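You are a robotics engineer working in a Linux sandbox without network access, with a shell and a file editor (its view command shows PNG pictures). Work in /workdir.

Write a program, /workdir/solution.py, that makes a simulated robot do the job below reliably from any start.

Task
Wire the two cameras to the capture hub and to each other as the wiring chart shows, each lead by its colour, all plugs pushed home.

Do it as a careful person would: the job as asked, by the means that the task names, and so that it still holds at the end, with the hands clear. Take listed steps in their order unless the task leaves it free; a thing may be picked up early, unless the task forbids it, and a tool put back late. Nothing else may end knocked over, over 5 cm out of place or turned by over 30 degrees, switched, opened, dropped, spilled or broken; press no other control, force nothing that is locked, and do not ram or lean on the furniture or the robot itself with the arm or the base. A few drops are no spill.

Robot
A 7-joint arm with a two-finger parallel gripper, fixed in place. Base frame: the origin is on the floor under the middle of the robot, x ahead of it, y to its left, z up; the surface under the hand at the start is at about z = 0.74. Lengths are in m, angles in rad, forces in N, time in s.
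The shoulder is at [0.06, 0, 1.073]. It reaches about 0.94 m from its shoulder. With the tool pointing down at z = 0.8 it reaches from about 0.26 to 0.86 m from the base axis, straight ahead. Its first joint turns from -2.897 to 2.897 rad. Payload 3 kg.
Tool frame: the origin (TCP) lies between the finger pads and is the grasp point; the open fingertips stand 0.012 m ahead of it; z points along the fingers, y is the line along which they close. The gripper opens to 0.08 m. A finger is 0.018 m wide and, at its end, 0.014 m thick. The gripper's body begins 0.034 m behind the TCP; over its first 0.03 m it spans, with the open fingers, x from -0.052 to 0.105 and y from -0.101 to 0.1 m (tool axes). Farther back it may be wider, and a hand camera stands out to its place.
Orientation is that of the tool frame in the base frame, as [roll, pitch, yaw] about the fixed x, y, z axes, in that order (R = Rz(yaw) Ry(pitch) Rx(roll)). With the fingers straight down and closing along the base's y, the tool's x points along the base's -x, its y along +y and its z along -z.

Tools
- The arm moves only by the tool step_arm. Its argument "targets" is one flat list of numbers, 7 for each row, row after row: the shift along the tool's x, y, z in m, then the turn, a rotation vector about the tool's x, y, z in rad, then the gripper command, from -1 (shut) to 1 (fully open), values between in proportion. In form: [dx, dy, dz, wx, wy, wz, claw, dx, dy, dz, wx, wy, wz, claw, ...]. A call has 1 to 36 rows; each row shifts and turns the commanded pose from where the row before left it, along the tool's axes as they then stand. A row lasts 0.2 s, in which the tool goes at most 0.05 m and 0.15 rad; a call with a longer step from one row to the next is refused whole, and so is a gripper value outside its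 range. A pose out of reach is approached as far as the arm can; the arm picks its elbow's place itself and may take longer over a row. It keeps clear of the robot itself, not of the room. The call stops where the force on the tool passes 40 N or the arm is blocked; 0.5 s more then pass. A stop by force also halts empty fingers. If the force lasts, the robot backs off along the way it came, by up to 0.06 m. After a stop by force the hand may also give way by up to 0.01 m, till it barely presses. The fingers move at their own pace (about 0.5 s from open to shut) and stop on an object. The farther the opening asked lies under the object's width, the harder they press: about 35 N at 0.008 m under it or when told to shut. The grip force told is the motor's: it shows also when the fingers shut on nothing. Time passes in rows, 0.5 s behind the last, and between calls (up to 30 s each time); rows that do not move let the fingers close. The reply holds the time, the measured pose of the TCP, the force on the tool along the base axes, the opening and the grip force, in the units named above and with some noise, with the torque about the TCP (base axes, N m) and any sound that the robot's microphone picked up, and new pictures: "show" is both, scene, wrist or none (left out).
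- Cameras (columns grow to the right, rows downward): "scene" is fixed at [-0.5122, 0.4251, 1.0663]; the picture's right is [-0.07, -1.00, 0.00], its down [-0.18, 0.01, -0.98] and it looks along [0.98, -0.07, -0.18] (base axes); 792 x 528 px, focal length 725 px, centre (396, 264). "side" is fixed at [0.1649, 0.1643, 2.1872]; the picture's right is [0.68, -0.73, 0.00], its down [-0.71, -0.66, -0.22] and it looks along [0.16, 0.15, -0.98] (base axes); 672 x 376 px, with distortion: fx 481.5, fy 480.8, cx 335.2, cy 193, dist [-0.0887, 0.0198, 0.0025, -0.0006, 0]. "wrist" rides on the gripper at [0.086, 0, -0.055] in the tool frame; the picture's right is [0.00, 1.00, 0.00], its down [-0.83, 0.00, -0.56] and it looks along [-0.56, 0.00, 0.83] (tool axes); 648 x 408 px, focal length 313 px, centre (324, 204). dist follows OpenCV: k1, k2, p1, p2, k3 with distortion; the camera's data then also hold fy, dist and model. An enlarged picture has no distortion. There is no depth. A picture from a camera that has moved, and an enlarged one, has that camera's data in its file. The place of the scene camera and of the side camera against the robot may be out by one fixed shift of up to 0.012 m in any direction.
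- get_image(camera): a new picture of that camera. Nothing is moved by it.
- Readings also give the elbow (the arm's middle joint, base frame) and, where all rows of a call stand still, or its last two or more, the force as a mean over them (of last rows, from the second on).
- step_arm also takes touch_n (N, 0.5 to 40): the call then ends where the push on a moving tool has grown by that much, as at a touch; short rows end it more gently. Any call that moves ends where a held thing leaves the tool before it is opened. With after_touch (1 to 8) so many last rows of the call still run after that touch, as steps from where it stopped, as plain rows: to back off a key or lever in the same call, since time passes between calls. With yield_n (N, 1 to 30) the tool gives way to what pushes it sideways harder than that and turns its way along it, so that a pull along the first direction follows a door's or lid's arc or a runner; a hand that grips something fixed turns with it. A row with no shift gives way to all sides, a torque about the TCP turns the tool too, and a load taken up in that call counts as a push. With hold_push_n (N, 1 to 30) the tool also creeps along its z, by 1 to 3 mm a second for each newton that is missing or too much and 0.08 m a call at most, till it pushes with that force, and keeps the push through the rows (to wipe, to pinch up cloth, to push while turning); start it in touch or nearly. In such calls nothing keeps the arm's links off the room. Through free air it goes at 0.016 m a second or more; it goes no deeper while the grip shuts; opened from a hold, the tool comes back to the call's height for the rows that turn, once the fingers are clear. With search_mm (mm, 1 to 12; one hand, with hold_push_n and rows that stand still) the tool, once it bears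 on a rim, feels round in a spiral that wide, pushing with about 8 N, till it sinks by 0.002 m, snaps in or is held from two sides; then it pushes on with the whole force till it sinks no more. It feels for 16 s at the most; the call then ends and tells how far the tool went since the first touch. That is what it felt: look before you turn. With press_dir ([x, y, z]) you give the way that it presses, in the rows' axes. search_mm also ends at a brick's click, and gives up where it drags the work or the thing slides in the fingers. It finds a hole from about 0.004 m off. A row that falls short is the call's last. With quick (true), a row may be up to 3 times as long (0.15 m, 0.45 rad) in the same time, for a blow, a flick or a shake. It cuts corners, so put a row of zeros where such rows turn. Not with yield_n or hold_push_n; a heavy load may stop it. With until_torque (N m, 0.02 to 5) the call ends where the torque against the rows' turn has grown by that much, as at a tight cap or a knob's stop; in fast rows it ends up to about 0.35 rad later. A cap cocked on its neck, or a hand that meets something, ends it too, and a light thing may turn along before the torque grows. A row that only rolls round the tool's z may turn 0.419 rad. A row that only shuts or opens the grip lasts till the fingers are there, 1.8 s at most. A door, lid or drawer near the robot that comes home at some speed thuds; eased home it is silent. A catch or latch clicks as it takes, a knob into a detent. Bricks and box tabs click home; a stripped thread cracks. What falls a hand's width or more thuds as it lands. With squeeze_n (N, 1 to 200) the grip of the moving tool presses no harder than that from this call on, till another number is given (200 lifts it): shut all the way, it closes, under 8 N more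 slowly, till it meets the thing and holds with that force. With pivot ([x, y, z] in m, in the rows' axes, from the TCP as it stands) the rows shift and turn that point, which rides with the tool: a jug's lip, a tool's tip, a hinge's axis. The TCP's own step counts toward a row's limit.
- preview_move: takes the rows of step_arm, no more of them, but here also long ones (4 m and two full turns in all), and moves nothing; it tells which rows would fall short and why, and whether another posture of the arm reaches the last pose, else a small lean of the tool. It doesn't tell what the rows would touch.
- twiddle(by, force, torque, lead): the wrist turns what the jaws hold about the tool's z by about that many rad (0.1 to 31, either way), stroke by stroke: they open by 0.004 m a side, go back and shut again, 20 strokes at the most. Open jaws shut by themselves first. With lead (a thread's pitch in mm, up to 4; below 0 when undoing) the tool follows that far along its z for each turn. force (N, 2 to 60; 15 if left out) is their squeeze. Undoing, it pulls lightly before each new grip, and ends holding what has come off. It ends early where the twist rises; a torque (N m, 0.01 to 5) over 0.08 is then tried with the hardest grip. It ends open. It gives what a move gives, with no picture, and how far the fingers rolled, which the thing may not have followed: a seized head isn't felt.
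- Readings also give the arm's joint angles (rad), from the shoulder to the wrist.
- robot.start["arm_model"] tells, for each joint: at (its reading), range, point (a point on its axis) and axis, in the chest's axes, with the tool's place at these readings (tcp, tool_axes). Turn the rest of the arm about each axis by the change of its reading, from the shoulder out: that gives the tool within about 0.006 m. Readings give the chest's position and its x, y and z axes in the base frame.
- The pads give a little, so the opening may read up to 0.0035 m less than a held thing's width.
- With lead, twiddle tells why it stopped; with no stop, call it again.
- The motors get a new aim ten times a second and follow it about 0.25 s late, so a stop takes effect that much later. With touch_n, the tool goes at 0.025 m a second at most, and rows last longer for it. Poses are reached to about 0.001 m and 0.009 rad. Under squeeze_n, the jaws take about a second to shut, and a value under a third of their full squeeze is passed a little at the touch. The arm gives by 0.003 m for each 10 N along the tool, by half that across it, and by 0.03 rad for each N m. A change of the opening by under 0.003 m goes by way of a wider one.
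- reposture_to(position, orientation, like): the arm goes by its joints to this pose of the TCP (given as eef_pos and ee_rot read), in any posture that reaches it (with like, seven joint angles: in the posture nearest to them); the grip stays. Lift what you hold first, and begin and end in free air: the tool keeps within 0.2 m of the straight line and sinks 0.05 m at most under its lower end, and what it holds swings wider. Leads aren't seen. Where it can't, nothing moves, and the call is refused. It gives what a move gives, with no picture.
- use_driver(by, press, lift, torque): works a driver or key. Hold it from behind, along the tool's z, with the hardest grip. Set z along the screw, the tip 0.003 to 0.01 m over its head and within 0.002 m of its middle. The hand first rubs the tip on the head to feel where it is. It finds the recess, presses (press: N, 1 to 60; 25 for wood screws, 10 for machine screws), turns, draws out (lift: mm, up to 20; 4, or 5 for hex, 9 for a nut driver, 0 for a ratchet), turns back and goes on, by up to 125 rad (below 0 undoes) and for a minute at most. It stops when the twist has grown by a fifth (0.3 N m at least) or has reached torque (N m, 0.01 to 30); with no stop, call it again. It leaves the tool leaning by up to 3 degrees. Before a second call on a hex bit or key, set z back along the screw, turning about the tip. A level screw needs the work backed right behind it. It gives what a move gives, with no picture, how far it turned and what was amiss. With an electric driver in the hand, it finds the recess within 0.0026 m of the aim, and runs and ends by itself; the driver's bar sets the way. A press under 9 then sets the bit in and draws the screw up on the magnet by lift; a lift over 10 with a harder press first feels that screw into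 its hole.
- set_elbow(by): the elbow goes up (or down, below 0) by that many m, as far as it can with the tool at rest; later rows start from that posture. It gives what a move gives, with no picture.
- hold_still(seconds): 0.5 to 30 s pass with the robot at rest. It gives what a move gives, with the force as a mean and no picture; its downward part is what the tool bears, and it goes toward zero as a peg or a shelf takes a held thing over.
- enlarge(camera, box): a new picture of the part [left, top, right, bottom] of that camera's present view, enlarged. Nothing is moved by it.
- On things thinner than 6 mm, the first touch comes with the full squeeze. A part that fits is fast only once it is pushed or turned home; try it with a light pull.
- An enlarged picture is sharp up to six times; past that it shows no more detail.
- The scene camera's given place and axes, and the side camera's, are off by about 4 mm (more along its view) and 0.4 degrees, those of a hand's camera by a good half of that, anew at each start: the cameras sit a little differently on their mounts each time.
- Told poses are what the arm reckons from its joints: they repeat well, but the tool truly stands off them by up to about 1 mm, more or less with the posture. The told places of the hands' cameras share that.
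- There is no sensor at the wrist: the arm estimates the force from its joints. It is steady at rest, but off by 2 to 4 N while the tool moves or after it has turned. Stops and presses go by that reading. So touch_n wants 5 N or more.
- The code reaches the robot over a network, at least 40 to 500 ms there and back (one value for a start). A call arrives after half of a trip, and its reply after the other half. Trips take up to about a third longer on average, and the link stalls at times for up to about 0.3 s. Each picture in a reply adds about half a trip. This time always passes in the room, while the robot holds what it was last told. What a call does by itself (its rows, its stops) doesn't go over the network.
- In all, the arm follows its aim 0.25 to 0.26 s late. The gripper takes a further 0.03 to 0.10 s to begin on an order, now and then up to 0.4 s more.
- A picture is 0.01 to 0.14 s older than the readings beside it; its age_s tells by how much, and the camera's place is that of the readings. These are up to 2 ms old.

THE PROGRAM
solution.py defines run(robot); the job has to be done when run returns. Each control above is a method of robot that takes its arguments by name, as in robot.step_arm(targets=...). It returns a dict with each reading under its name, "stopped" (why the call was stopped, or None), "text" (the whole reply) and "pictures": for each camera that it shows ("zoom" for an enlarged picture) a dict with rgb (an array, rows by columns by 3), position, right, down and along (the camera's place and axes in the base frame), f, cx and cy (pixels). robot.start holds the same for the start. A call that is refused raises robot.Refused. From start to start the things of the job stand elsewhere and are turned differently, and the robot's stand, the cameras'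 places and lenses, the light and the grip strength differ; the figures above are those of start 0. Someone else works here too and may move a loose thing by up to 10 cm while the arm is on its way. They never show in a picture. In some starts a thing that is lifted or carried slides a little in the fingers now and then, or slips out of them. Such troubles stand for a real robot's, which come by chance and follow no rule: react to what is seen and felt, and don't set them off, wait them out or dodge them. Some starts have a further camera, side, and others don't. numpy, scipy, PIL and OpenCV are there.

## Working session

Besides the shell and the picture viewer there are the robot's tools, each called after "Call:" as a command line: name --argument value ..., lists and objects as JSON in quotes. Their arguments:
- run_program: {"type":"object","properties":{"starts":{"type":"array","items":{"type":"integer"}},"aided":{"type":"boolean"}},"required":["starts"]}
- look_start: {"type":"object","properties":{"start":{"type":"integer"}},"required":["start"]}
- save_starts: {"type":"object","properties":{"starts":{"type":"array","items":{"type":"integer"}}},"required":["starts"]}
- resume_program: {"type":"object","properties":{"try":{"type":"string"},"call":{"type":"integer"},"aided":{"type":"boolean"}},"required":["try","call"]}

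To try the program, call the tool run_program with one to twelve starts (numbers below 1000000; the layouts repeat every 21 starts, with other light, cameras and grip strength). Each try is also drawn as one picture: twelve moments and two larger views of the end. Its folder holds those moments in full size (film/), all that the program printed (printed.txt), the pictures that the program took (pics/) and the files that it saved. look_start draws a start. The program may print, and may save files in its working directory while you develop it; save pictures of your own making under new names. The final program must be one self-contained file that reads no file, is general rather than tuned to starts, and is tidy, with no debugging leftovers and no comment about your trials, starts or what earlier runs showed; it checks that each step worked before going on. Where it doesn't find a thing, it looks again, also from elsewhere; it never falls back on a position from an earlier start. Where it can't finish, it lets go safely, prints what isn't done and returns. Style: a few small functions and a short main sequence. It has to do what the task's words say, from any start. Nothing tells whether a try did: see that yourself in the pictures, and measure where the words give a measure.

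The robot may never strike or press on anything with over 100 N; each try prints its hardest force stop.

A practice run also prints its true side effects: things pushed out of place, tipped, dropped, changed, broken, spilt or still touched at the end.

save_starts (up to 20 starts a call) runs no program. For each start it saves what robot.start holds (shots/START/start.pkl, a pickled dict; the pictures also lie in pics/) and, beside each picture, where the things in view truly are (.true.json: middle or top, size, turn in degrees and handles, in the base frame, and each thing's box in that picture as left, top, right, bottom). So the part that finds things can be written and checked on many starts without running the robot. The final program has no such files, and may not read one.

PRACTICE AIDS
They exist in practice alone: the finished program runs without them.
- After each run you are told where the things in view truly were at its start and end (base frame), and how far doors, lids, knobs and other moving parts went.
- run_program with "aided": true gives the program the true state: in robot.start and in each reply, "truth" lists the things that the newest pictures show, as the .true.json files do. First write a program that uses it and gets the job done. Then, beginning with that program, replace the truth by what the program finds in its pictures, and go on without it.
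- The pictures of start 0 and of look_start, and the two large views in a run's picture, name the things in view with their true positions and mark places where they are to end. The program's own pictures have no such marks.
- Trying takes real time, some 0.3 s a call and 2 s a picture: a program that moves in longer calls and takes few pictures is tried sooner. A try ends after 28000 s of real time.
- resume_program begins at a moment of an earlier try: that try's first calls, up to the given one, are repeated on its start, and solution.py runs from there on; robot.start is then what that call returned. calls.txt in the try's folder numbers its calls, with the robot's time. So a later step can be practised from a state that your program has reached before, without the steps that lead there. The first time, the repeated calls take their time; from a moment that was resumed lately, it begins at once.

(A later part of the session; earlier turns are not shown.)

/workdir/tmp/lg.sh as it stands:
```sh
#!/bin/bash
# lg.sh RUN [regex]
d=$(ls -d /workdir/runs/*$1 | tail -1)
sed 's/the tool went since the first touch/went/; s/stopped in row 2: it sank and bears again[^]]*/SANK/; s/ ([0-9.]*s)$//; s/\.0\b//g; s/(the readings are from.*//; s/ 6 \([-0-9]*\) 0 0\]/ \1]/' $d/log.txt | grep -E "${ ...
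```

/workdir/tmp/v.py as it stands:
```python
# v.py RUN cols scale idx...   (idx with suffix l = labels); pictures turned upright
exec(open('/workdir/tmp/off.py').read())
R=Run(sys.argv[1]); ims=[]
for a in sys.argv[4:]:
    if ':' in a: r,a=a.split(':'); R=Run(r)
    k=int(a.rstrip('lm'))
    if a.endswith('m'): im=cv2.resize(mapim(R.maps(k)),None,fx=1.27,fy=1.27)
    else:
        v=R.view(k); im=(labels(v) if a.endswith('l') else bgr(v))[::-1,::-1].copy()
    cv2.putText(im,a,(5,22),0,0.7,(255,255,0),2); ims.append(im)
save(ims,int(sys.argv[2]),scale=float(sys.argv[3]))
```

View /workdir/runs/010_start0/film.png

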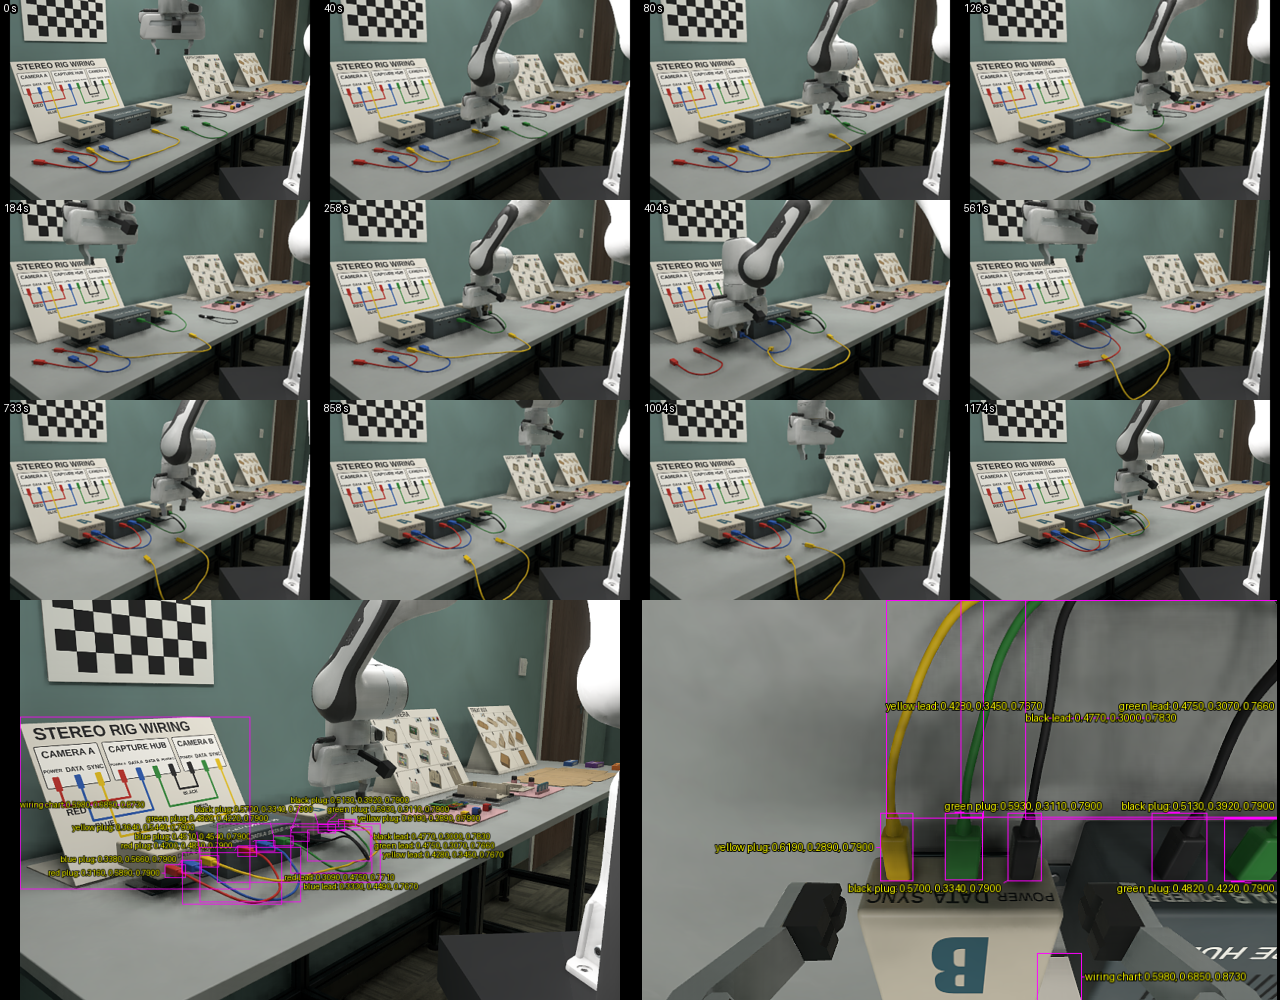

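```bash
cd /workdir && tmp/lg.sh 010_start0 | sed -n '/^ 609.5/,/^ 690/p;/^1007/,/^1174/p' | grep -v find_plugs; python tmp/v.py 010_start0 3 0.66 113 114 115 194 195 196 203 204 213
```

```text
 609.5 c335 v107 next_job >>> yellow [-186 -88 -24] -> 9 
 617.8 c341 v110 measure_plug [-185.7 -88.2 8.8 -29.1 1.5 -39.9] q 0.88 ERR [0.4 -0.6 -0.2 -0.1] tilt 90
 617.8 c341 v110 is_covered COVERED
 617.8 c341 v110 trace_cable 16 [-283.3 -52.4 2 -12.6 0 0]
 617.8 c341 v110 freest of 174: [-220.7 -69 13.3 -15 -0 0] open 18 cost 0.3 crowd 0
 617.8 c341 v110 resting_place [-227.6 -26.6 15 -12.8 -0 0]
 626 c344 v110 close_on off [0.1 -0.4 -0.1 0 0.2 -0.1] w 2.3
 643 c354 v113 next_job >>> yellow [-188 -34 -12] -> 9 
 651.1 c360 v116 measure_plug [-188.8 -34.1 8.8 -15.5 0.8 29.4] q 0.81 ERR [1.1 -0.5 -0.2 -0.5] tilt 90
 651.1 c360 v116 freest of 10: [-191.7 -33.3 15.8 -15.5 -0 0] open 23 cost 0.4 crowd 0
 658.3 c363 v116 close_on off [0.1 0.1 0.1 -0.1 0.1 0.2] w 15.9
 658.3 c363 v116 PRINT Trying again: the fingers do not hold the yellow plug.
 670.1 c371 v119 next_job >>> yellow [-188 -34 -12] -> 9 
 678.8 c377 v122 measure_plug [-188.8 -34 8.8 -15.2 0.6 25.3] q 0.84 ERR [1.1 -0.3 -0.2 -0.2] tilt 90
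 678.8 c377 v122 freest of 10: [-191.7 -33.2 15.8 -15.2 -0 0] open 23 cost 0.4 crowd 0
 685.9 c380 v122 close_on off [-0 0.4 -0.2 0.1 -0.5 -0.2] w 16
 685.9 c380 v122 PRINT Trying again: the fingers do not hold the yellow plug.
 697.7 c388 v125 next_job >>> yellow [-188 -34 -12] -> 9 
 705.8 c394 v128 measure_plug [-188.8 -32.9 8.6 -13.5 0.9 28.6] q 0.92 ERR [0.4 0.1 -0.4 -0.5] tilt 90
 705.8 c394 v128 freest of 10: [-191.7 -32.2 15.6 -13.5 -0 0] open 23 cost 0.4 crowd 0
 712.8 c397 v128 close_on off [0.1 0.1 0.1 -0 0.1 0.1] w 16.1
 712.8 c397 v128 PRINT Trying again: the fingers do not hold the yellow plug.
 724.5 c405 v131 next_job >>> yellow [-190 -32 -12] -> 9 
 732.6 c411 v134 measure_plug [-188.5 -32 8.8 -12 0.8 31] q 0.89 ERR [0.7 -0.4 -0.2 -0] tilt 90
 732.6 c411 v134 freest of 10: [-191.4 -31.4 15.8 -12 -0 0] open 23 cost 0.4 crowd 0
 739.7 c414 v134 close_on off [0.7 0.2 -0.3 -0.2 0.2 -0.3] w 16.1
 739.7 c414 v134 PRINT Trying again: the fingers do not hold the yellow plug.
 751.4 c422 v137 next_job >>> yellow [-188 -32 -12] -> 9 
 759.4 c428 v140 measure_plug [-188.3 -30.8 8.6 -10.6 0.6 31.5] q 0.91 ERR [0.9 -0.6 -0.4 -0.6] tilt 90
 759.4 c428 v140 freest of 10: [-191.3 -30.3 15.6 -10.6 -0 0] open 23 cost 0.4 crowd 0
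 766.4 c431 v140 close_on off [0.1 0 0.4 0.3 0.1 0] w 16.1
 766.4 c431 v140 PRINT Trying again: the fingers do not hold the yellow plug.
 778.5 c439 v143 next_job >>> yellow [-188 -32 -12] -> 9 
 786.6 c445 v146 measure_plug [-188.3 -30.3 8.8 -9.9 0.8 31.2] q 0.88 ERR [0.9 -0 -0.2 0.1] tilt 90
 786.6 c445 v146 freest of 10: [-191.3 -29.8 15.8 -9.9 -0 0] open 23 cost 0.4 crowd 0
 793.6 c448 v146 close_on off [0.4 -0.1 0.7 0 0 0.1] w 15.9
 793.6 c448 v146 PRINT Trying again: the fingers do not hold the yellow plug.
 806.3 c456 v149 next_job >>> yellow [-188 -32 -12] -> 9 
 815.4 c462 v152 measure_plug [-188.4 -30.3 8.5 -10 0.9 30.9] q 0.91 ERR [0.8 -0 -0.5 0] tilt 90
 815.4 c462 v152 freest of 10: [-191.4 -29.8 15.6 -10 -0 0] open 23 cost 0.4 crowd 0
 822.5 c465 v152 close_on off [0.2 0.2 -0.1 -0 0.1 -0.2] w 16
 822.5 c465 v152 PRINT Trying again: the fingers do not hold the yellow plug.
 834.8 c473 v155 next_job >>> yellow [-190 -30 -12] -> 9 
 843.6 c479 v158 measure_plug [-188.2 -29.5 8.4 -9.4 1.1 25.9] q 0.88 ERR [1.1 -0.6 -0.6 -0.4] tilt 90
 843.6 c479 v158 freest of 10: [-191.1 -29 15.4 -9.4 -0 0] open 23 cost 0.4 crowd 0
 850.7 c482 v158 close_on off [-0.4 0.1 -0.2 0 0 0] w 15.9
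 850.7 c482 v158 PRINT Trying again: the fingers do not hold the yellow plug.
 863.5 c490 v161 next_job >>> yellow [-188 -32 -12] -> 9 
 872.5 c496 v164 measure_plug [-188.3 -29.7 8.7 -9.1 1 29.4] q 0.89 ERR [0.9 -0.8 -0.3 -0.1] tilt 90
 872.5 c496 v164 freest of 10: [-191.3 -29.2 15.8 -9.1 -0 0] open 23 cost 0.4 crowd 0
 879.7 c499 v164 close_on off [0.4 0.1 -0.3 -0.1 0.2 0.3] w 16.1
 879.7 c499 v164 PRINT Trying again: the fingers do not hold the yellow plug.
 892.5 c507 v167 next_job >>> yellow [-190 -30 -12] -> 9 
 900.5 c513 v170 measure_plug [-188.4 -29 8.7 -8.9 0.8 20.9] q 0.85 ERR [0.9 -0.1 -0.3 0.1] tilt 90
 900.5 c513 v170 freest of 10: [-191.3 -28.6 15.7 -8.9 -0 0] open 23 cost 0.4 crowd 0
 907.5 c516 v170 close_on off [0.2 -0 -0.5 0.2 -0.3 -0.2] w 16
 907.5 c516 v170 PRINT Trying again: the fingers do not hold the yellow plug.
 919.4 c524 v173 next_job >>> yellow [-190 -30 -12] -> 9 
 927.6 c530 v176 measure_plug [-188.4 -29 8.8 -8.8 1 20.5] q 0.82 ERR [0.8 -0.1 -0.2 0.2] tilt 90
 927.6 c530 v176 freest of 10: [-191.4 -28.5 15.8 -8.8 -0 0] open 23 cost 0.4 crowd 0
 934.5 c533 v176 close_on off [0.1 -0.3 -0.1 0.1 0.1 -0.1] w 15.9
 934.5 c533 v176 PRINT Trying again: the fingers do not hold the yellow plug.
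 946.8 c541 v179 next_job >>> yellow [-190 -30 -12] -> 9 
 954.9 c547 v182 measure_plug [-188.4 -29.1 8.7 -8.6 0.5 31.1] q 0.89 ERR [0.8 -0.2 -0.3 -0.7] tilt 90
 954.9 c547 v182 freest of 10: [-191.4 -28.7 15.8 -8.6 -0 0] open 23 cost 0.4 crowd 0
 961.9 c550 v182 close_on off [-0.1 0.2 0.3 -0 -0.3 0.2] w 16.1
 961.9 c550 v182 PRINT Trying again: the fingers do not hold the yellow plug.
 974.1 c558 v185 next_job >>> yellow [-190 -30 -12] -> 9 
 982.5 c564 v188 measure_plug [-188.7 -28.7 8.9 -8.2 0.9 30] q 0.89 ERR [0.6 0.3 -0.1 -0.2] tilt 90
 982.5 c564 v188 trace_cable 13 [-278.3 -25.8 2 3.3 0 0]
 982.5 c564 v188 freest of 144: [-228.4 -24.5 13.3 0 -0 0] open 16 cost 0.3 crowd 0
 982.5 c564 v188 resting_place [-229.9 18.5 15 5.7 -0 0]
 990.4 c567 v188 close_on off [-0.1 -0.9 0.1 0 0.2 -0.2] w 2.3
1007.1 c577 v191 next_job >>> yellow [-190 24 0] -> 9 
1007.1 c577 v191 next_job >>> yellow [-190 24 0] -> 9 
1017.6 c583 v194 measure_plug [-190 26.1 7.2 5.5 0.8 14.4] q 0.95 ERR [0.7 0.4 -0.8 -0.5] tilt 90
1017.6 c583 v194 measure_plug [-190 26.1 7.2 5.5 0.8 14.4] q 0.95 ERR [0.7 0.4 -0.8 -0.5] tilt 90
1017.6 c583 v194 freest of 10: [-192.9 25.8 14.2 5.5 -0 0] open 23 cost 0.4 crowd 0
1017.6 c583 v194 freest of 10: [-192.9 25.8 14.2 5.5 -0 0] open 23 cost 0.4 crowd 0
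1024.5 c586 v194 close_on off [-0.1 0.1 -0 0.1 0.1 0.1] w 11.3
1024.5 c586 v194 close_on off [-0.1 0.1 -0 0.1 0.1 0.1] w 11.3
1028.7 c589 v195 measure_grip [4.8 0.5 -7.7 -0.3 -3.4 -0] was [3.1 -0 -7 -0 0.6 -0] q 0.76 ERR [2.1 -0.8 -0.7 11.6] tilt 90
1028.7 c589 v195 measure_grip [4.8 0.5 -7.7 -0.3 -3.4 -0] was [3.1 -0 -7 -0 0.6 -0] q 0.76 ERR [2.1 -0.8 -0.7 11.6] tilt 90
1044.6 c592 v195    step [-21.3 -213.9 59.6 1.5 5.2 0.7] w 11.2 F [ 2.8 -1.3 -3.1] ['went: [0.0022, 0.0016, 0.0009]', 'SANK]
1044.6 c592 v195    step [-21.3 -213.9 59.6 1.5 5.2 0.7] w 11.2 F [ 2.8 -1.3 -3.1] ['went: [0.0022, 0.0016, 0.0009]', 'SANK]
1046.8 c593 v195 push_home False off [-33.6 -0.4 19.9 0.2 0.2 0]
1046.8 c593 v195 push_home False off [-33.6 -0.4 19.9 0.2 0.2 0]
1048.2 c595 v196 measure_grip [5.7 0.4 -9.1 0.3 -5.6 -0] was [4.8 0.5 -7.7 -0.3 -3.4 -0] q 0.88 ERR [3.2 0.1 -1.5 7] tilt 90
1048.2 c595 v196 measure_grip [5.7 0.4 -9.1 0.3 -5.6 -0] was [4.8 0.5 -7.7 -0.3 -3.4 -0] q 0.88 ERR [3.2 0.1 -1.5 7] tilt 90
1056.6 c598 v196    step [-21 -213 60 -0.3 6.4 0.3] w 11.2 F [-2.   0.1 -1.8] ['went: [0.0058, 0.0065, 0.0013]', 'SANK]
1056.6 c598 v196    step [-21 -213 60 -0.3 6.4 0.3] w 11.2 F [-2.   0.1 -1.8] ['went: [0.0058, 0.0065, 0.0013]', 'SANK]
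1058.6 c599 v196 push_home False off [-34 -0.1 19.8 0.1 0.4 0.2]
1058.6 c599 v196 push_home False off [-34 -0.1 19.8 0.1 0.4 0.2]
1060.1 c601 v197 measure_grip [7.3 0.7 -9.8 0.2 -6.9 0] was [5.7 0.4 -9.1 0.3 -5.6 -0] q 0.91 ERR [4.6 -1.1 -2.7 32] tilt 91
1060.1 c601 v197 measure_grip [7.3 0.7 -9.8 0.2 -6.9 0] was [5.7 0.4 -9.1 0.3 -5.6 -0] q 0.91 ERR [4.6 -1.1 -2.7 32] tilt 91
1072.5 c604 v197    step [-21.4 -212.8 61.1 -0.4 8.3 -0] w 11.1 F [-0.6  0.5 -0.1] ['went: [0.0032, 0.0038, 0.0002]', 'SANK]
1072.5 c604 v197    step [-21.4 -212.8 61.1 -0.4 8.3 -0] w 11.1 F [-0.6  0.5 -0.1] ['went: [0.0032, 0.0038, 0.0002]', 'SANK]
1074.5 c605 v197 push_home False off [-34.1 -0.1 20.2 -0.2 0.4 -0.1]
1074.5 c605 v197 push_home False off [-34.1 -0.1 20.2 -0.2 0.4 -0.1]
1074.5 c605 v197 PRINT Trying again: the yellow plug does not go into camera B.
1074.5 c605 v197 PRINT Trying again: the yellow plug does not go into camera B.
1085.2 c610 v197    step [-165.1 -290.1 290.2 -0.1 3.3 -0.1] w 80 F [-2.8 -1.  -1.7] ['heard: thud']
1085.2 c610 v197    step [-165.1 -290.1 290.2 -0.1 3.3 -0.1] w 80 F [-2.8 -1.  -1.7] ['heard: thud']
1091.5 c615 v200 next_job >>> yellow [-184 -220 -12] -> 9 
1091.5 c615 v200 next_job >>> yellow [-184 -220 -12] -> 9 
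1100.4 c621 v203 measure_plug [-184.5 -219.6 6.8 -15.7 1.6 -6.8] q 0.94 ERR [1.1 -0.7 -0.2 0.3] tilt 90
1100.4 c621 v203 measure_plug [-184.5 -219.6 6.8 -15.7 1.6 -6.8] q 0.94 ERR [1.1 -0.7 -0.2 0.3] tilt 90
1100.4 c621 v203 freest of 10: [-187.4 -218.8 13.9 -15.7 -0 0] open 23 cost 0.4 crowd 0
1100.4 c621 v203 freest of 10: [-187.4 -218.8 13.9 -15.7 -0 0] open 23 cost 0.4 crowd 0
1107.5 c624 v203 close_on off [-0.1 -0.6 0.1 0 0.2 -0.1] w 12.2
1107.5 c624 v203 close_on off [-0.1 -0.6 0.1 0 0.2 -0.1] w 12.2
1111.2 c627 v204 measure_grip [3.6 0.3 -6.4 0.1 0.1 -0] was [2.9 0 -7.1 -0 1.4 0] q 0.94 ERR [1 0.6 0.1 -0.7] tilt 90
1111.2 c627 v204 measure_grip [3.6 0.3 -6.4 0.1 0.1 -0] was [2.9 0 -7.1 -0 1.4 0] q 0.94 ERR [1 0.6 0.1 -0.7] tilt 90
1119.4 c630 v204    step [-17.9 -213 56.9 -0.2 0.4 0.4] w 12.1 F [-2.8  0.4 -0.3] ['went: [0.0066, 0.0065, 0.0002]', 'heard: snap', 'SANK]
1119.4 c630 v204    step [-17.9 -213 56.9 -0.2 0.4 0.4] w 12.1 F [-2.8  0.4 -0.3] ['went: [0.0066, 0.0065, 0.0002]', 'heard: snap', 'SANK]
1119.4 c630 v204 push_home True off [0.7 0.2 0.5 -0.1 0.5 0.4]
1119.4 c630 v204 push_home True off [0.7 0.2 0.5 -0.1 0.5 0.4]
1131.5 c638 v207 next_job >>> yellow [-228 132 48] -> 2 
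1131.5 c638 v207 next_job >>> yellow [-228 132 48] -> 2 
1139.2 c644 v210 measure_plug [-225.7 132.5 5.8 41.4 2 -4.9] q 0.96 ERR [0.5 -0.3 -0.2 -1.6] tilt 90
1139.2 c644 v210 measure_plug [-225.7 132.5 5.8 41.4 2 -4.9] q 0.96 ERR [0.5 -0.3 -0.2 -1.6] tilt 90
1139.2 c644 v210 freest of 10: [-228 130.5 13.3 41.4 -0 0] open 23 cost 0.4 crowd 0.2
1139.2 c644 v210 freest of 10: [-228 130.5 13.3 41.4 -0 0] open 23 cost 0.4 crowd 0.2
1148.1 c647 v210 close_on off [-0.2 -0.5 -0.1 -0 0 -0.4] w 12.1
1148.1 c647 v210 close_on off [-0.2 -0.5 -0.1 -0 0 -0.4] w 12.1
1152.5 c650 v211 measure_grip [3.9 0.3 -6.8 -0.1 -0 -0] was [3.5 0 -7.4 0 2 0] q 0.96 ERR [0.4 0.3 0 -1] tilt 91
1152.5 c650 v211 measure_grip [3.9 0.3 -6.8 -0.1 -0 -0] was [3.5 0 -7.4 0 2 0] q 0.96 ERR [0.4 0.3 0 -1] tilt 91
1161.6 c653 v211    step [-18.3 147.1 57.2 0 0.8 -0.1] w 12.1 F [-3.2  1.5 -0.3] ['went: [0.0043, 0.0045, 0.0003]', 'heard: snap', 'SANK]
1161.6 c653 v211    step [-18.3 147.1 57.2 0 0.8 -0.1] w 12.1 F [-3.2  1.5 -0.3] ['went: [0.0043, 0.0045, 0.0003]', 'heard: snap', 'SANK]
1161.6 c653 v211 push_home True off [0.6 0.4 0.4 -0.1 0.8 -0.1]
1161.6 c653 v211 push_home True off [0.6 0.4 0.4 -0.1 0.8 -0.1]
1171.4 c661 v214 best_fit seat red y213 [0.4 0.1 -0 -0.2 0.1 0] q 0.94
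1171.4 c661 v214 best_fit seat red y213 [0.4 0.1 -0 -0.2 0.1 0] q 0.94
1171.4 c661 v214 best_fit seat red y66 [0.6 -0 -0 -0.1 0.1 -0] q 0.94
1171.4 c661 v214 best_fit seat red y66 [0.6 -0 -0 -0.1 0.1 -0] q 0.94
1171.4 c661 v214 best_fit seat blue y180 [-0.1 0.4 0 -2.2 -0.4 -0.1] q 0.94
1171.4 c661 v214 best_fit seat blue y180 [-0.1 0.4 0 -2.2 -0.4 -0.1] q 0.94
1171.4 c661 v214 best_fit seat blue y22 [0.5 -0.2 0 -0.5 -0.4 -0.1] q 0.94
1171.4 c661 v214 best_fit seat blue y22 [0.5 -0.2 0 -0.5 -0.4 -0.1] q 0.94
1171.4 c661 v214 best_fit seat yellow y-213 [0.4 -0.2 0 -0.2 -0.1 0.1] q 0.94
1171.4 c661 v214 best_fit seat yellow y-213 [0.4 -0.2 0 -0.2 -0.1 0.1] q 0.94
1171.4 c661 v214 best_fit seat yellow y147 [0.5 0 -0 0.1 -0.1 -0.1] q 0.95
1171.4 c661 v214 best_fit seat yellow y147 [0.5 0 -0 0.1 -0.1 -0.1] q 0.95
1171.4 c661 v214 best_fit seat green y-22 [0.5 -0.2 0 0.1 -0.2 0] q 0.94
1171.4 c661 v214 best_fit seat green y-22 [0.5 -0.2 0 0.1 -0.2 0] q 0.94
1171.4 c661 v214 best_fit seat green y-180 [-0.1 0.2 -0 -2.3 -0.2 -0.1] q 0.94
1171.4 c661 v214 best_fit seat green y-180 [-0.1 0.2 -0 -2.3 -0.2 -0.1] q 0.94
1171.4 c661 v214 best_fit seat black y-147 [0.2 -0.1 -0 -0.3 0.1 0.1] q 0.87
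1171.4 c661 v214 best_fit seat black y-147 [0.2 -0.1 -0 -0.3 0.1 0.1] q 0.87
1171.4 c661 v214 best_fit seat black y-66 [0.7 -0.3 0 0.3 -0.6 -0.2] q 0.84
1171.4 c661 v214 best_fit seat black y-66 [0.7 -0.3 0 0.3 -0.6 -0.2] q 0.84
1171.4 c661 v214 loose_seats [0, 1, 2, 3, 4, 5, 6, 7, 8, 9] loose []
1171.4 c661 v214 loose_seats [0, 1, 2, 3, 4, 5, 6, 7, 8, 9] loose []
1173.6 c662 v214 PRINT All ten plugs are home.
1173.6 c662 v214 PRINT All ten plugs are home.
```

View /workdir/tmp/a.png

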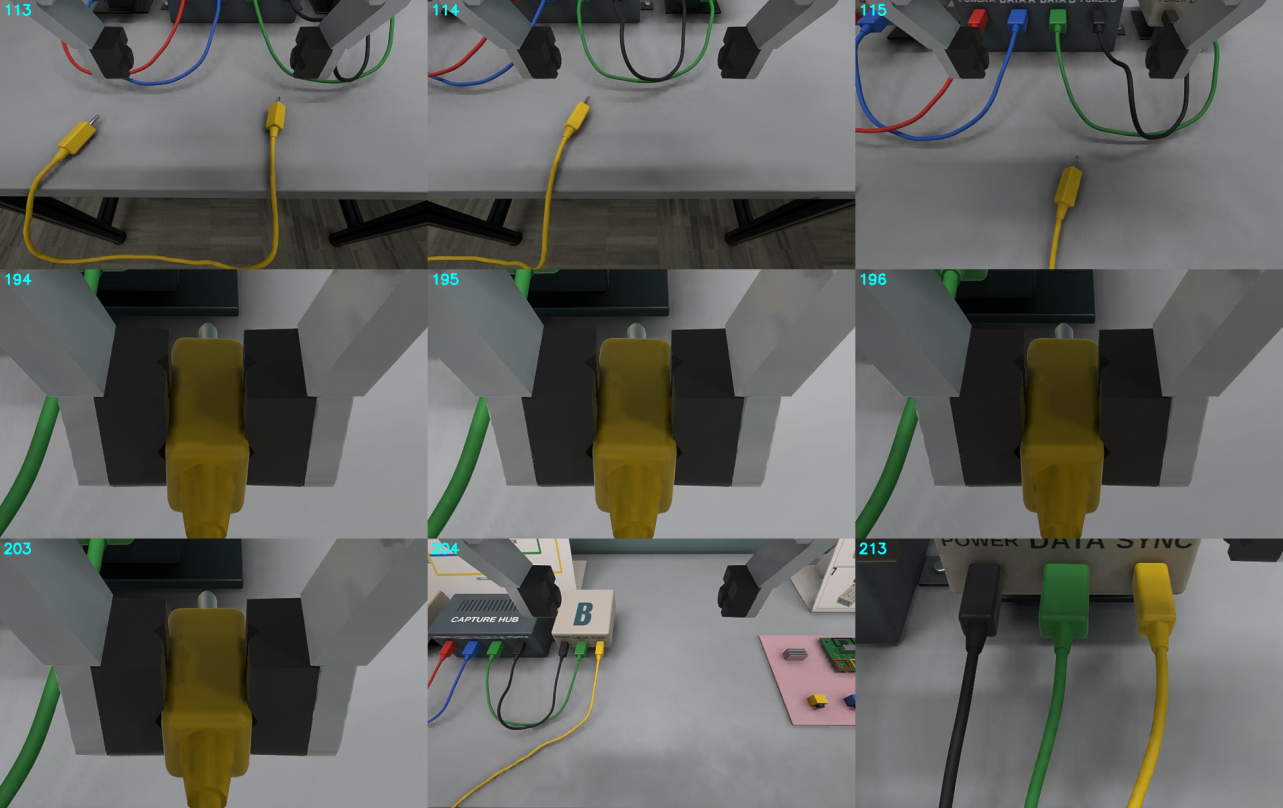

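```bash
cd /workdir; tmp/lg.sh 010_start8 '>>>|PRINT|COVER|none|pop|False|limit|force|again|loose_seats|resting|measure_plug|close_on|thud' | cut -c1-130; echo; tmp/lg.sh 010_start3 '>>>|PRINT|COVER|none|pop|False|limit|force|again|loose_seats|resting|measure_plug|close_on|thud' | cut -c1-130 | head -90
```

```text
  22.1 c18 v9 next_job >>> yellow [-110 128 0] -> 2 SHIFT
  30.2 c24 v12 measure_plug [-109.3 129.2 6.4 -1.7 1.6 -0.8] q 0.94 ERR [-0.6 0.8 0.4 0.4] tilt 90
  30.2 c24 v12 resting_place [-230 80 15 0 -0 0]
  36.9 c27 v12 close_on off [0.2 -0.3 0.1 0 -0.2 -0.2] w 2.7
  51.1 c37 v15 next_job >>> blue [-114 164 0] -> 4 
  60.5 c43 v18 measure_plug [-112.1 163.7 5.9 -1.7 0.8 -0.7] q 0.94 ERR [-0.3 0 -0.1 0.4] tilt 90
  66.9 c46 v18 close_on off [0.1 0.2 -0.4 -0.1 -0.2 -0.4] w 17.4
  87.4 c60 v22 next_job >>> blue [-126 226 60] -> 1 
  96.3 c66 v25 measure_plug [-124.1 228.3 6.2 59.2 0.9 1.7] q 0.91 ERR [-0.8 0.5 0.2 0.3] tilt 90
 103.5 c69 v25 close_on off [0.2 0.5 -0.4 0.2 -0.2 0.1] w 17.4
 124.1 c83 v29 next_job >>> red [30 342 12] -> 0 SHIFT
 133.2 c89 v32 measure_plug [30.1 343.5 6.5 15 1.4 0.8] q 0.93 ERR [-1.2 0.2 0.5 0.1] tilt 90
 133.2 c89 v32 resting_place [-177.9 346.7 15 2.1 -0 0]
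 140.4 c92 v32 close_on off [-0.2 0.2 0.1 0.1 0.3 -0.1] w 3
 154.5 c102 v35 next_job >>> red [-96 280 24] -> 3 
 164.9 c108 v38 measure_plug [-96.7 279.2 5.9 23.6 1.8 -2.2] q 0.96 ERR [-1.2 0 -0.1 -0.3] tilt 90
 171.1 c111 v38 close_on off [0.1 0.5 0.8 0.1 -0 -0.4] w 12.3
 191.2 c125 v42 next_job >>> red [-162 204 72] -> 0 
 199.8 c131 v45 measure_plug [-162.2 206.7 6.2 77 2.3 -2.7] q 0.94 ERR [-0.5 -0 0.2 -1] tilt 90
 207.3 c134 v45 close_on off [-0.2 0.6 0.1 -0.1 -0.1 0] w 12.3
 228.8 c148 v49 next_job >>> yellow [-120 -148 0] -> 9 SHIFT
 235.7 c154 v52 measure_plug [-118.8 -146.9 6.5 -3.3 1.6 -2.4] q 0.92 ERR [-0.4 1.1 0.5 -0.2] tilt 90
 235.7 c154 v52 resting_place [-229.9 -101 15 5.7 -0 0]
 240.8 c156 v52    step [-158.6 -145.5 16.1 -0.1 -0.1 0] w 16.2 F [-2.8 -2.   0.8] ['stopped in row 7: the force on the tool chang
 242.4 c157 v52 close_on off [0.1 0.1 2.9 -0.1 -0.1 0] w 2.7
 256.4 c167 v55 next_job >>> green [-40 -196 24] -> 8 SHIFT
 265.7 c173 v58 measure_plug [-40 -195.7 6 23.5 1.7 -2.8] q 0.93 ERR [0.3 1.1 0 -0.4] tilt 90
 265.7 c173 v58 resting_place [-147 -294.9 15 27.9 -0 0]
 272.8 c176 v58 close_on off [0.2 0.3 0.2 0.1 -0 -0.2] w 2.7
 287.1 c186 v61 next_job >>> green [-108 -122 36] -> 5 
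 294.9 c192 v64 measure_plug [-106.2 -122.8 6.2 30.6 2.2 -3.7] q 0.92 ERR [-0.2 1 0.2 -0.3] tilt 90
 301.1 c195 v64 close_on off [-0.1 0.9 -0.2 0.4 0.1 -0.2] w 17.4
 322.2 c209 v68 next_job >>> green [-136 -210 -48] -> 8 
 331.1 c215 v71 measure_plug [-135.4 -211.2 5.9 -52.1 1 -0.6] q 0.93 ERR [0.5 0.9 -0.1 -0] tilt 90
 338 c218 v71 close_on off [0.5 0.1 -0.4 0.1 -0.1 0.1] w 17.4
 358.1 c232 v75 next_job >>> black [-52 -468 -24] -> 7 SHIFT
 368 c238 v78 measure_plug [-53.8 -464.9 6 -17.9 0.4 0.6] q 0.92 ERR [0.4 0.2 -0 0.2] tilt 90
 368 c238 v78 resting_place [-167.6 -366.3 15 -20 -0 0]
 375.1 c241 v78 close_on off [-0 0.3 0.5 -0.1 -0.1 0] w 2.7
 389 c251 v81 next_job >>> black [-52 -368 -48] -> 6 
 398.5 c257 v84 measure_plug [-51.9 -366.4 5.6 -45.5 0.2 1.3] q 0.93 ERR [0.8 1.4 -0.4 0.5] tilt 90
 405.4 c260 v84 close_on off [-0 -0.6 -0.3 0.1 -0.1 0.1] w 12.3
 426.4 c274 v88 next_job >>> yellow [-184 -96 12] -> 9 
 433.1 c280 v91 measure_plug [-182 -95.9 8.2 7.7 4.8 19] q 0.79 ERR [0.6 0.8 0.2 -0.2] tilt 90
 439 c283 v91 close_on off [0.4 0 -0 -0.1 0.2 -0.1] w 11.4
 458.3 c290 v92 push_home False off [-33.7 -0.5 19.6 0.1 0 -0.2]
 474.3 c296 v93 push_home False off [-33.9 0.1 18.8 -0.3 -0.3 -0]
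 490.8 c302 v94 push_home False off [-34 0.2 19.6 -0 -0.6 -0]
 490.8 c302 v94 PRINT Trying again: the yellow plug does not go into camera B.
 505.7 c312 v97 next_job >>> black [-160 -244 -72] -> 7 
 513.2 c318 v100 measure_plug [-159.4 -243.2 6.3 -75.4 -0.2 1.6] q 0.62 ERR [0.1 0.8 0.3 -0.3] tilt 90
 513.2 c318 v100 is_covered COVERED
 513.2 c318 v100 resting_place [-230.6 -142.3 15 105.7 -0 0]
 521.1 c320 v100    step [-188.3 -148.1 16.1 105.2 -0.1 -0.1] w 16.8 F [-1.9 -0.2  3.4] ['stopped in row 7: the force on the tool 
 522.7 c321 v100 close_on off [0.1 -0.5 2.8 0.2 -0.1 -0.1] w 3.3
 538.1 c331 v103 next_job >>> yellow [-48 -266 -12] -> 9 SHIFT
 545.7 c337 v106 measure_plug [-49.4 -266.8 6 -17.4 1.3 1.4] q 0.89 ERR [0.4 0.3 0 0.7] tilt 90
 545.7 c337 v106 resting_place [-147.6 -286.3 15 -20 -0 0]
 552.4 c340 v106 close_on off [-0.6 -0.2 0.1 -0.1 -0.1 0.1] w 2.7
 566.1 c350 v109 next_job >>> black [-224 -184 -96] -> 7 
 573.6 c356 v112 measure_plug [-222 -182.6 5.6 -92.6 1.2 0.4] q 0.79 ERR [0.5 1.2 -0.4 0.5] tilt 90
 580.5 c358 v112    step [-220.9 -179.3 16.2 -92.7 -0 0] w 23.1 F [ 1.5  1.2 -0.2] ['stopped in row 7: the force on the tool chang
 582.1 c359 v112 close_on off [1.1 0.3 2.8 -0.1 0 0.1] w 12.3
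 610.2 c373 v116 next_job >>> yellow [-190 84 24] -> 2 
 616.3 c379 v119 measure_plug [-190.1 84.4 5.9 26.1 2.2 -2.8] q 0.95 ERR [-0.2 -0 -0.1 -0.8] tilt 90
 622.5 c382 v119 close_on off [0.6 0.5 -0.2 -0.2 -0.1 -0.4] w 12.3
 642.8 c396 v123 next_job >>> yellow [-124 -258 -60] -> 9 
 648.7 c402 v126 measure_plug [-122.9 -256.1 5.9 -54.7 1 3.3] q 0.95 ERR [0.4 0.6 -0.1 0.4] tilt 90
 654 c404 v126    step [-124.2 -253.4 12.5 -54.8 -0.2 0.1] w 23.4 F [-0.1  1.3  1.1] ['stopped in row 7: the force on the tool pas
 655.6 c405 v126 close_on off [0.4 0.4 -0.9 -0.1 -0.2 0.1] w 12.3
 678 c419 v130 loose_seats [0, 1, 2, 3, 4, 5, 6, 7, 8, 9] loose []
 679.4 c420 v130 PRINT All ten plugs are home.

  20.7 c18 v9 next_job >>> blue [-24 194 0] -> 4 SHIFT
  29.5 c24 v12 measure_plug [-28.2 194.2 6.5 4.9 1 -1.3] q 0.93 ERR [0.8 1 0.5 -0.2] tilt 90
  29.5 c24 v12 resting_place [-150 260 15 0 -0 0]
  36.1 c27 v12 close_on off [0.6 0.2 0.1 -0.2 0.1 0.1] w 2.5
  49.6 c37 v15 next_job >>> yellow [-80 148 0] -> 2 SHIFT
  58.1 c43 v18 measure_plug [-81.7 145.2 6.1 -4.7 1 0.9] q 0.94 ERR [0.7 0.1 0.1 0.2] tilt 90
  58.1 c43 v18 resting_place [-230 100 15 0 -0 0]
  64.9 c46 v18 close_on off [0.4 0.4 0.2 0.3 0.1 0.2] w 2.5
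  79 c56 v21 next_job >>> red [-160 348 24] -> 3 
  88.2 c62 v24 measure_plug [-157.7 346.7 6.3 21.1 -0.2 -2.8] q 0.90 ERR [1.1 0.1 0.3 0] tilt 90
  94.3 c65 v24 close_on off [0.4 0.5 2.3 -0 -0 0.1] w 12.1
 115 c79 v28 next_job >>> red [-230 234 108] -> 0 
 123.5 c85 v31 measure_plug [-228.8 234 6.4 102.4 -0 -3.2] q 0.96 ERR [1 0.3 0.4 0.3] tilt 90
 131.8 c88 v31 close_on off [0.6 0.5 1.3 -0.3 0.1 -0.4] w 12.2
 153.6 c102 v35 next_job >>> blue [-54 302 -12] -> 1 SHIFT
 162.3 c108 v38 measure_plug [-52.8 301.3 5.9 -11.1 0.3 0.5] q 0.88 ERR [1.2 0.1 -0.1 -0.2] tilt 90
 162.3 c108 v38 resting_place [-150 360 15 -0 -0 0]
 168.4 c111 v38 close_on off [0 0.5 -0.1 0.1 0.2 -0.2] w 2.4
 181.9 c121 v41 next_job >>> blue [-92 246 0] -> 4 
 190.2 c127 v44 measure_plug [-94.9 246.6 6.8 5.9 1.4 -0.1] q 0.93 ERR [1.4 0.4 0.8 -0.2] tilt 90
 195.6 c130 v44 close_on off [0.6 -0.5 0.6 0.1 -0.3 0.1] w 17
 216.2 c144 v48 next_job >>> blue [-176 178 60] -> 1 
 224.4 c150 v51 measure_plug [-174.1 176.9 6.7 56 1.9 2.4] q 0.97 ERR [0.8 0.5 0.7 -0.1] tilt 89
 231.2 c153 v51 close_on off [0 0 0.2 -0.2 0.1 0] w 17
 251.8 c167 v55 next_job >>> yellow [-106 -128 0] -> 9 SHIFT
 258.5 c173 v58 measure_plug [-104.3 -130.2 6.3 -2.3 1.1 0.5] q 0.91 ERR [1.6 0.6 0.3 -0.4] tilt 90
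 258.5 c173 v58 resting_place [-229.9 -181 15 5.7 -0 0]
 264.8 c176 v58 close_on off [-0.4 0.5 0.2 -0.2 0 0] w 2.5
 278.3 c186 v61 next_job >>> green [-10 -282 0] -> 8 SHIFT
 287.3 c192 v64 measure_plug [-10.8 -281.4 7.3 3.9 2.1 -1.2] q 0.86 ERR [0.4 0.6 1.3 -0.2] tilt 90
 287.3 c192 v64 resting_place [-150 -320 15 0 -0 0]
 293.8 c195 v64 close_on off [0 -0.3 1.5 0.4 -0.1 0.2] w 2.3
 307.3 c205 v67 next_job >>> green [-20 -172 12] -> 5 
 315.2 c211 v70 measure_plug [-20.2 -173.3 5.9 8.5 0.7 -0.7] q 0.90 ERR [1.8 0.4 -0.1 0.4] tilt 90
 321.4 c214 v70 close_on off [0.2 -0.2 0.3 0.2 -0.1 -0.2] w 17
 342.6 c228 v74 next_job >>> green [-154 -206 -36] -> 8 
 350.7 c234 v77 measure_plug [-156.2 -206.9 7.4 -36.7 6 3.4] q 0.86 ERR [0.9 0.7 0.4 1.2] tilt 87
 357 c237 v77 close_on off [0.5 0.4 0.3 0.1 0.2 0.1] w 17
 382.5 c251 v81 next_job >>> black [-166 -356 36] -> 6 
 390.6 c257 v84 measure_plug [-163.6 -357.6 6.1 33.9 0.5 -3.3] q 0.89 ERR [1 0 0.1 -0.2] tilt 90
 397 c260 v84 close_on off [0.7 0.2 0.6 -0.1 0.1 -0.2] w 12.1
 418.5 c274 v88 next_job >>> yellow [-194 -142 12] -> 9 
 426.2 c280 v91 measure_plug [-192.7 -144.2 6.8 7.1 6.3 -0.4] q 0.79 ERR [1.6 0.4 0.8 -0] tilt 90
 432 c283 v91 close_on off [-0.4 0.2 -0.6 0 -0.1 -0.2] w 12.1
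 448.5 c290 v92 push_home False off [-34 0.5 19.4 0.2 -0.1 0.1]
 463.8 c296 v93 push_home False off [-34.2 -0.3 19.2 -0 -0.2 -0.1]
 479.4 c302 v94 push_home False off [-34 0.1 19.6 0.2 -0 0]
 479.4 c302 v94 PRINT Trying again: the yellow plug does not go into camera B.
 493.5 c312 v97 next_job >>> black [62 444 24] -> 7 
 499.6 c318 v100 measure_plug TROUBLE the black plug is not where it was seen
 499.6 c318 v100 PRINT Trying again: the black plug is not where it was seen.
 507.6 c325 v103 next_job >>> black [52 442 -180] -> 7 
 515.1 c331 v106 measure_plug TROUBLE the black plug is not where it was seen
 515.1 c331 v106 PRINT Trying again: the black plug is not where it was seen.
 523.1 c338 v109 next_job >>> black [48 444 24] -> 7 
 532 c344 v112 measure_plug TROUBLE the black plug is not where it was seen
 532 c344 v112 PRINT Trying again: the black plug is not where it was seen.
 539.9 c351 v115 next_job >>> black [56 444 24] -> 7 
 547.4 c357 v118 measure_plug TROUBLE the black plug is not where it was seen
 547.4 c357 v118 PRINT Trying again: the black plug is not where it was seen.
 555.7 c364 v121 next_job >>> black [56 444 24] -> 7 
 563.3 c370 v124 measure_plug TROUBLE the black plug is not where it was seen
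 563.3 c370 v124 PRINT Trying again: the black plug is not where it was seen.
 572.1 c377 v127 next_job >>> black [62 444 24] -> 7 
 580.4 c383 v130 measure_plug TROUBLE the black plug is not where it was seen
 580.4 c383 v130 PRINT Trying again: the black plug is not where it was seen.
 589.4 c390 v133 next_job >>> black [56 444 24] -> 7 
 598.5 c396 v136 measure_plug TROUBLE the black plug is not where it was seen
 598.5 c396 v136 PRINT Trying again: the black plug is not where it was seen.
 606.5 c403 v139 next_job >>> black [56 444 24] -> 7 
 614.9 c409 v142 measure_plug TROUBLE the black plug is not where it was seen
 614.9 c409 v142 PRINT Trying again: the black plug is not where it was seen.
 623.5 c416 v145 next_job >>> yellow [-194 102 24] -> 2 
 630.8 c422 v148 measure_plug [-194.9 101.4 7.5 25.7 2.4 10.4] q 0.86 ERR [1 0.6 -0.5 -0.4] tilt 90
 637.1 c425 v148 close_on off [-0.2 -0.1 1.1 0.2 -0.1 0] w 12.3
 657.8 c439 v152 next_job >>> yellow [-190 -202 -48] -> 9 
 664.5 c445 v155 measure_plug [-188.9 -206.3 5.8 -49.7 2.6 18] q 0.89 ERR [1.7 0.2 -0.2 2.2] tilt 90
 671.1 c448 v155 close_on off [0.1 -0.2 0.6 -0.3 -0.1 0.3] w 12.2
 691.2 c462 v159 next_job >>> black [56 446 24] -> 7 
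 696.4 c468 v162 measure_plug TROUBLE the black plug is not where it was seen
 696.4 c468 v162 PRINT Trying again: the black plug is not where it was seen.
 705 c475 v165 next_job >>> black [62 444 24] -> 7 
 712.3 c481 v168 measure_plug TROUBLE the black plug is not where it was seen
 712.3 c481 v168 PRINT Trying again: the black plug is not where it was seen.
 720 c488 v171 next_job >>> black [56 444 24] -> 7 
 727.4 c494 v174 measure_plug TROUBLE the black plug is not where it was seen
 727.4 c494 v174 PRINT Trying again: the black plug is not where it was seen.
 735.8 c501 v177 PRINT Trying again: no loose plug is to be seen.
 743.3 c508 v180 next_job >>> black [30 444 24] -> 7 
 749.1 c514 v183 measure_plug TROUBLE the black plug is not where it was seen
```

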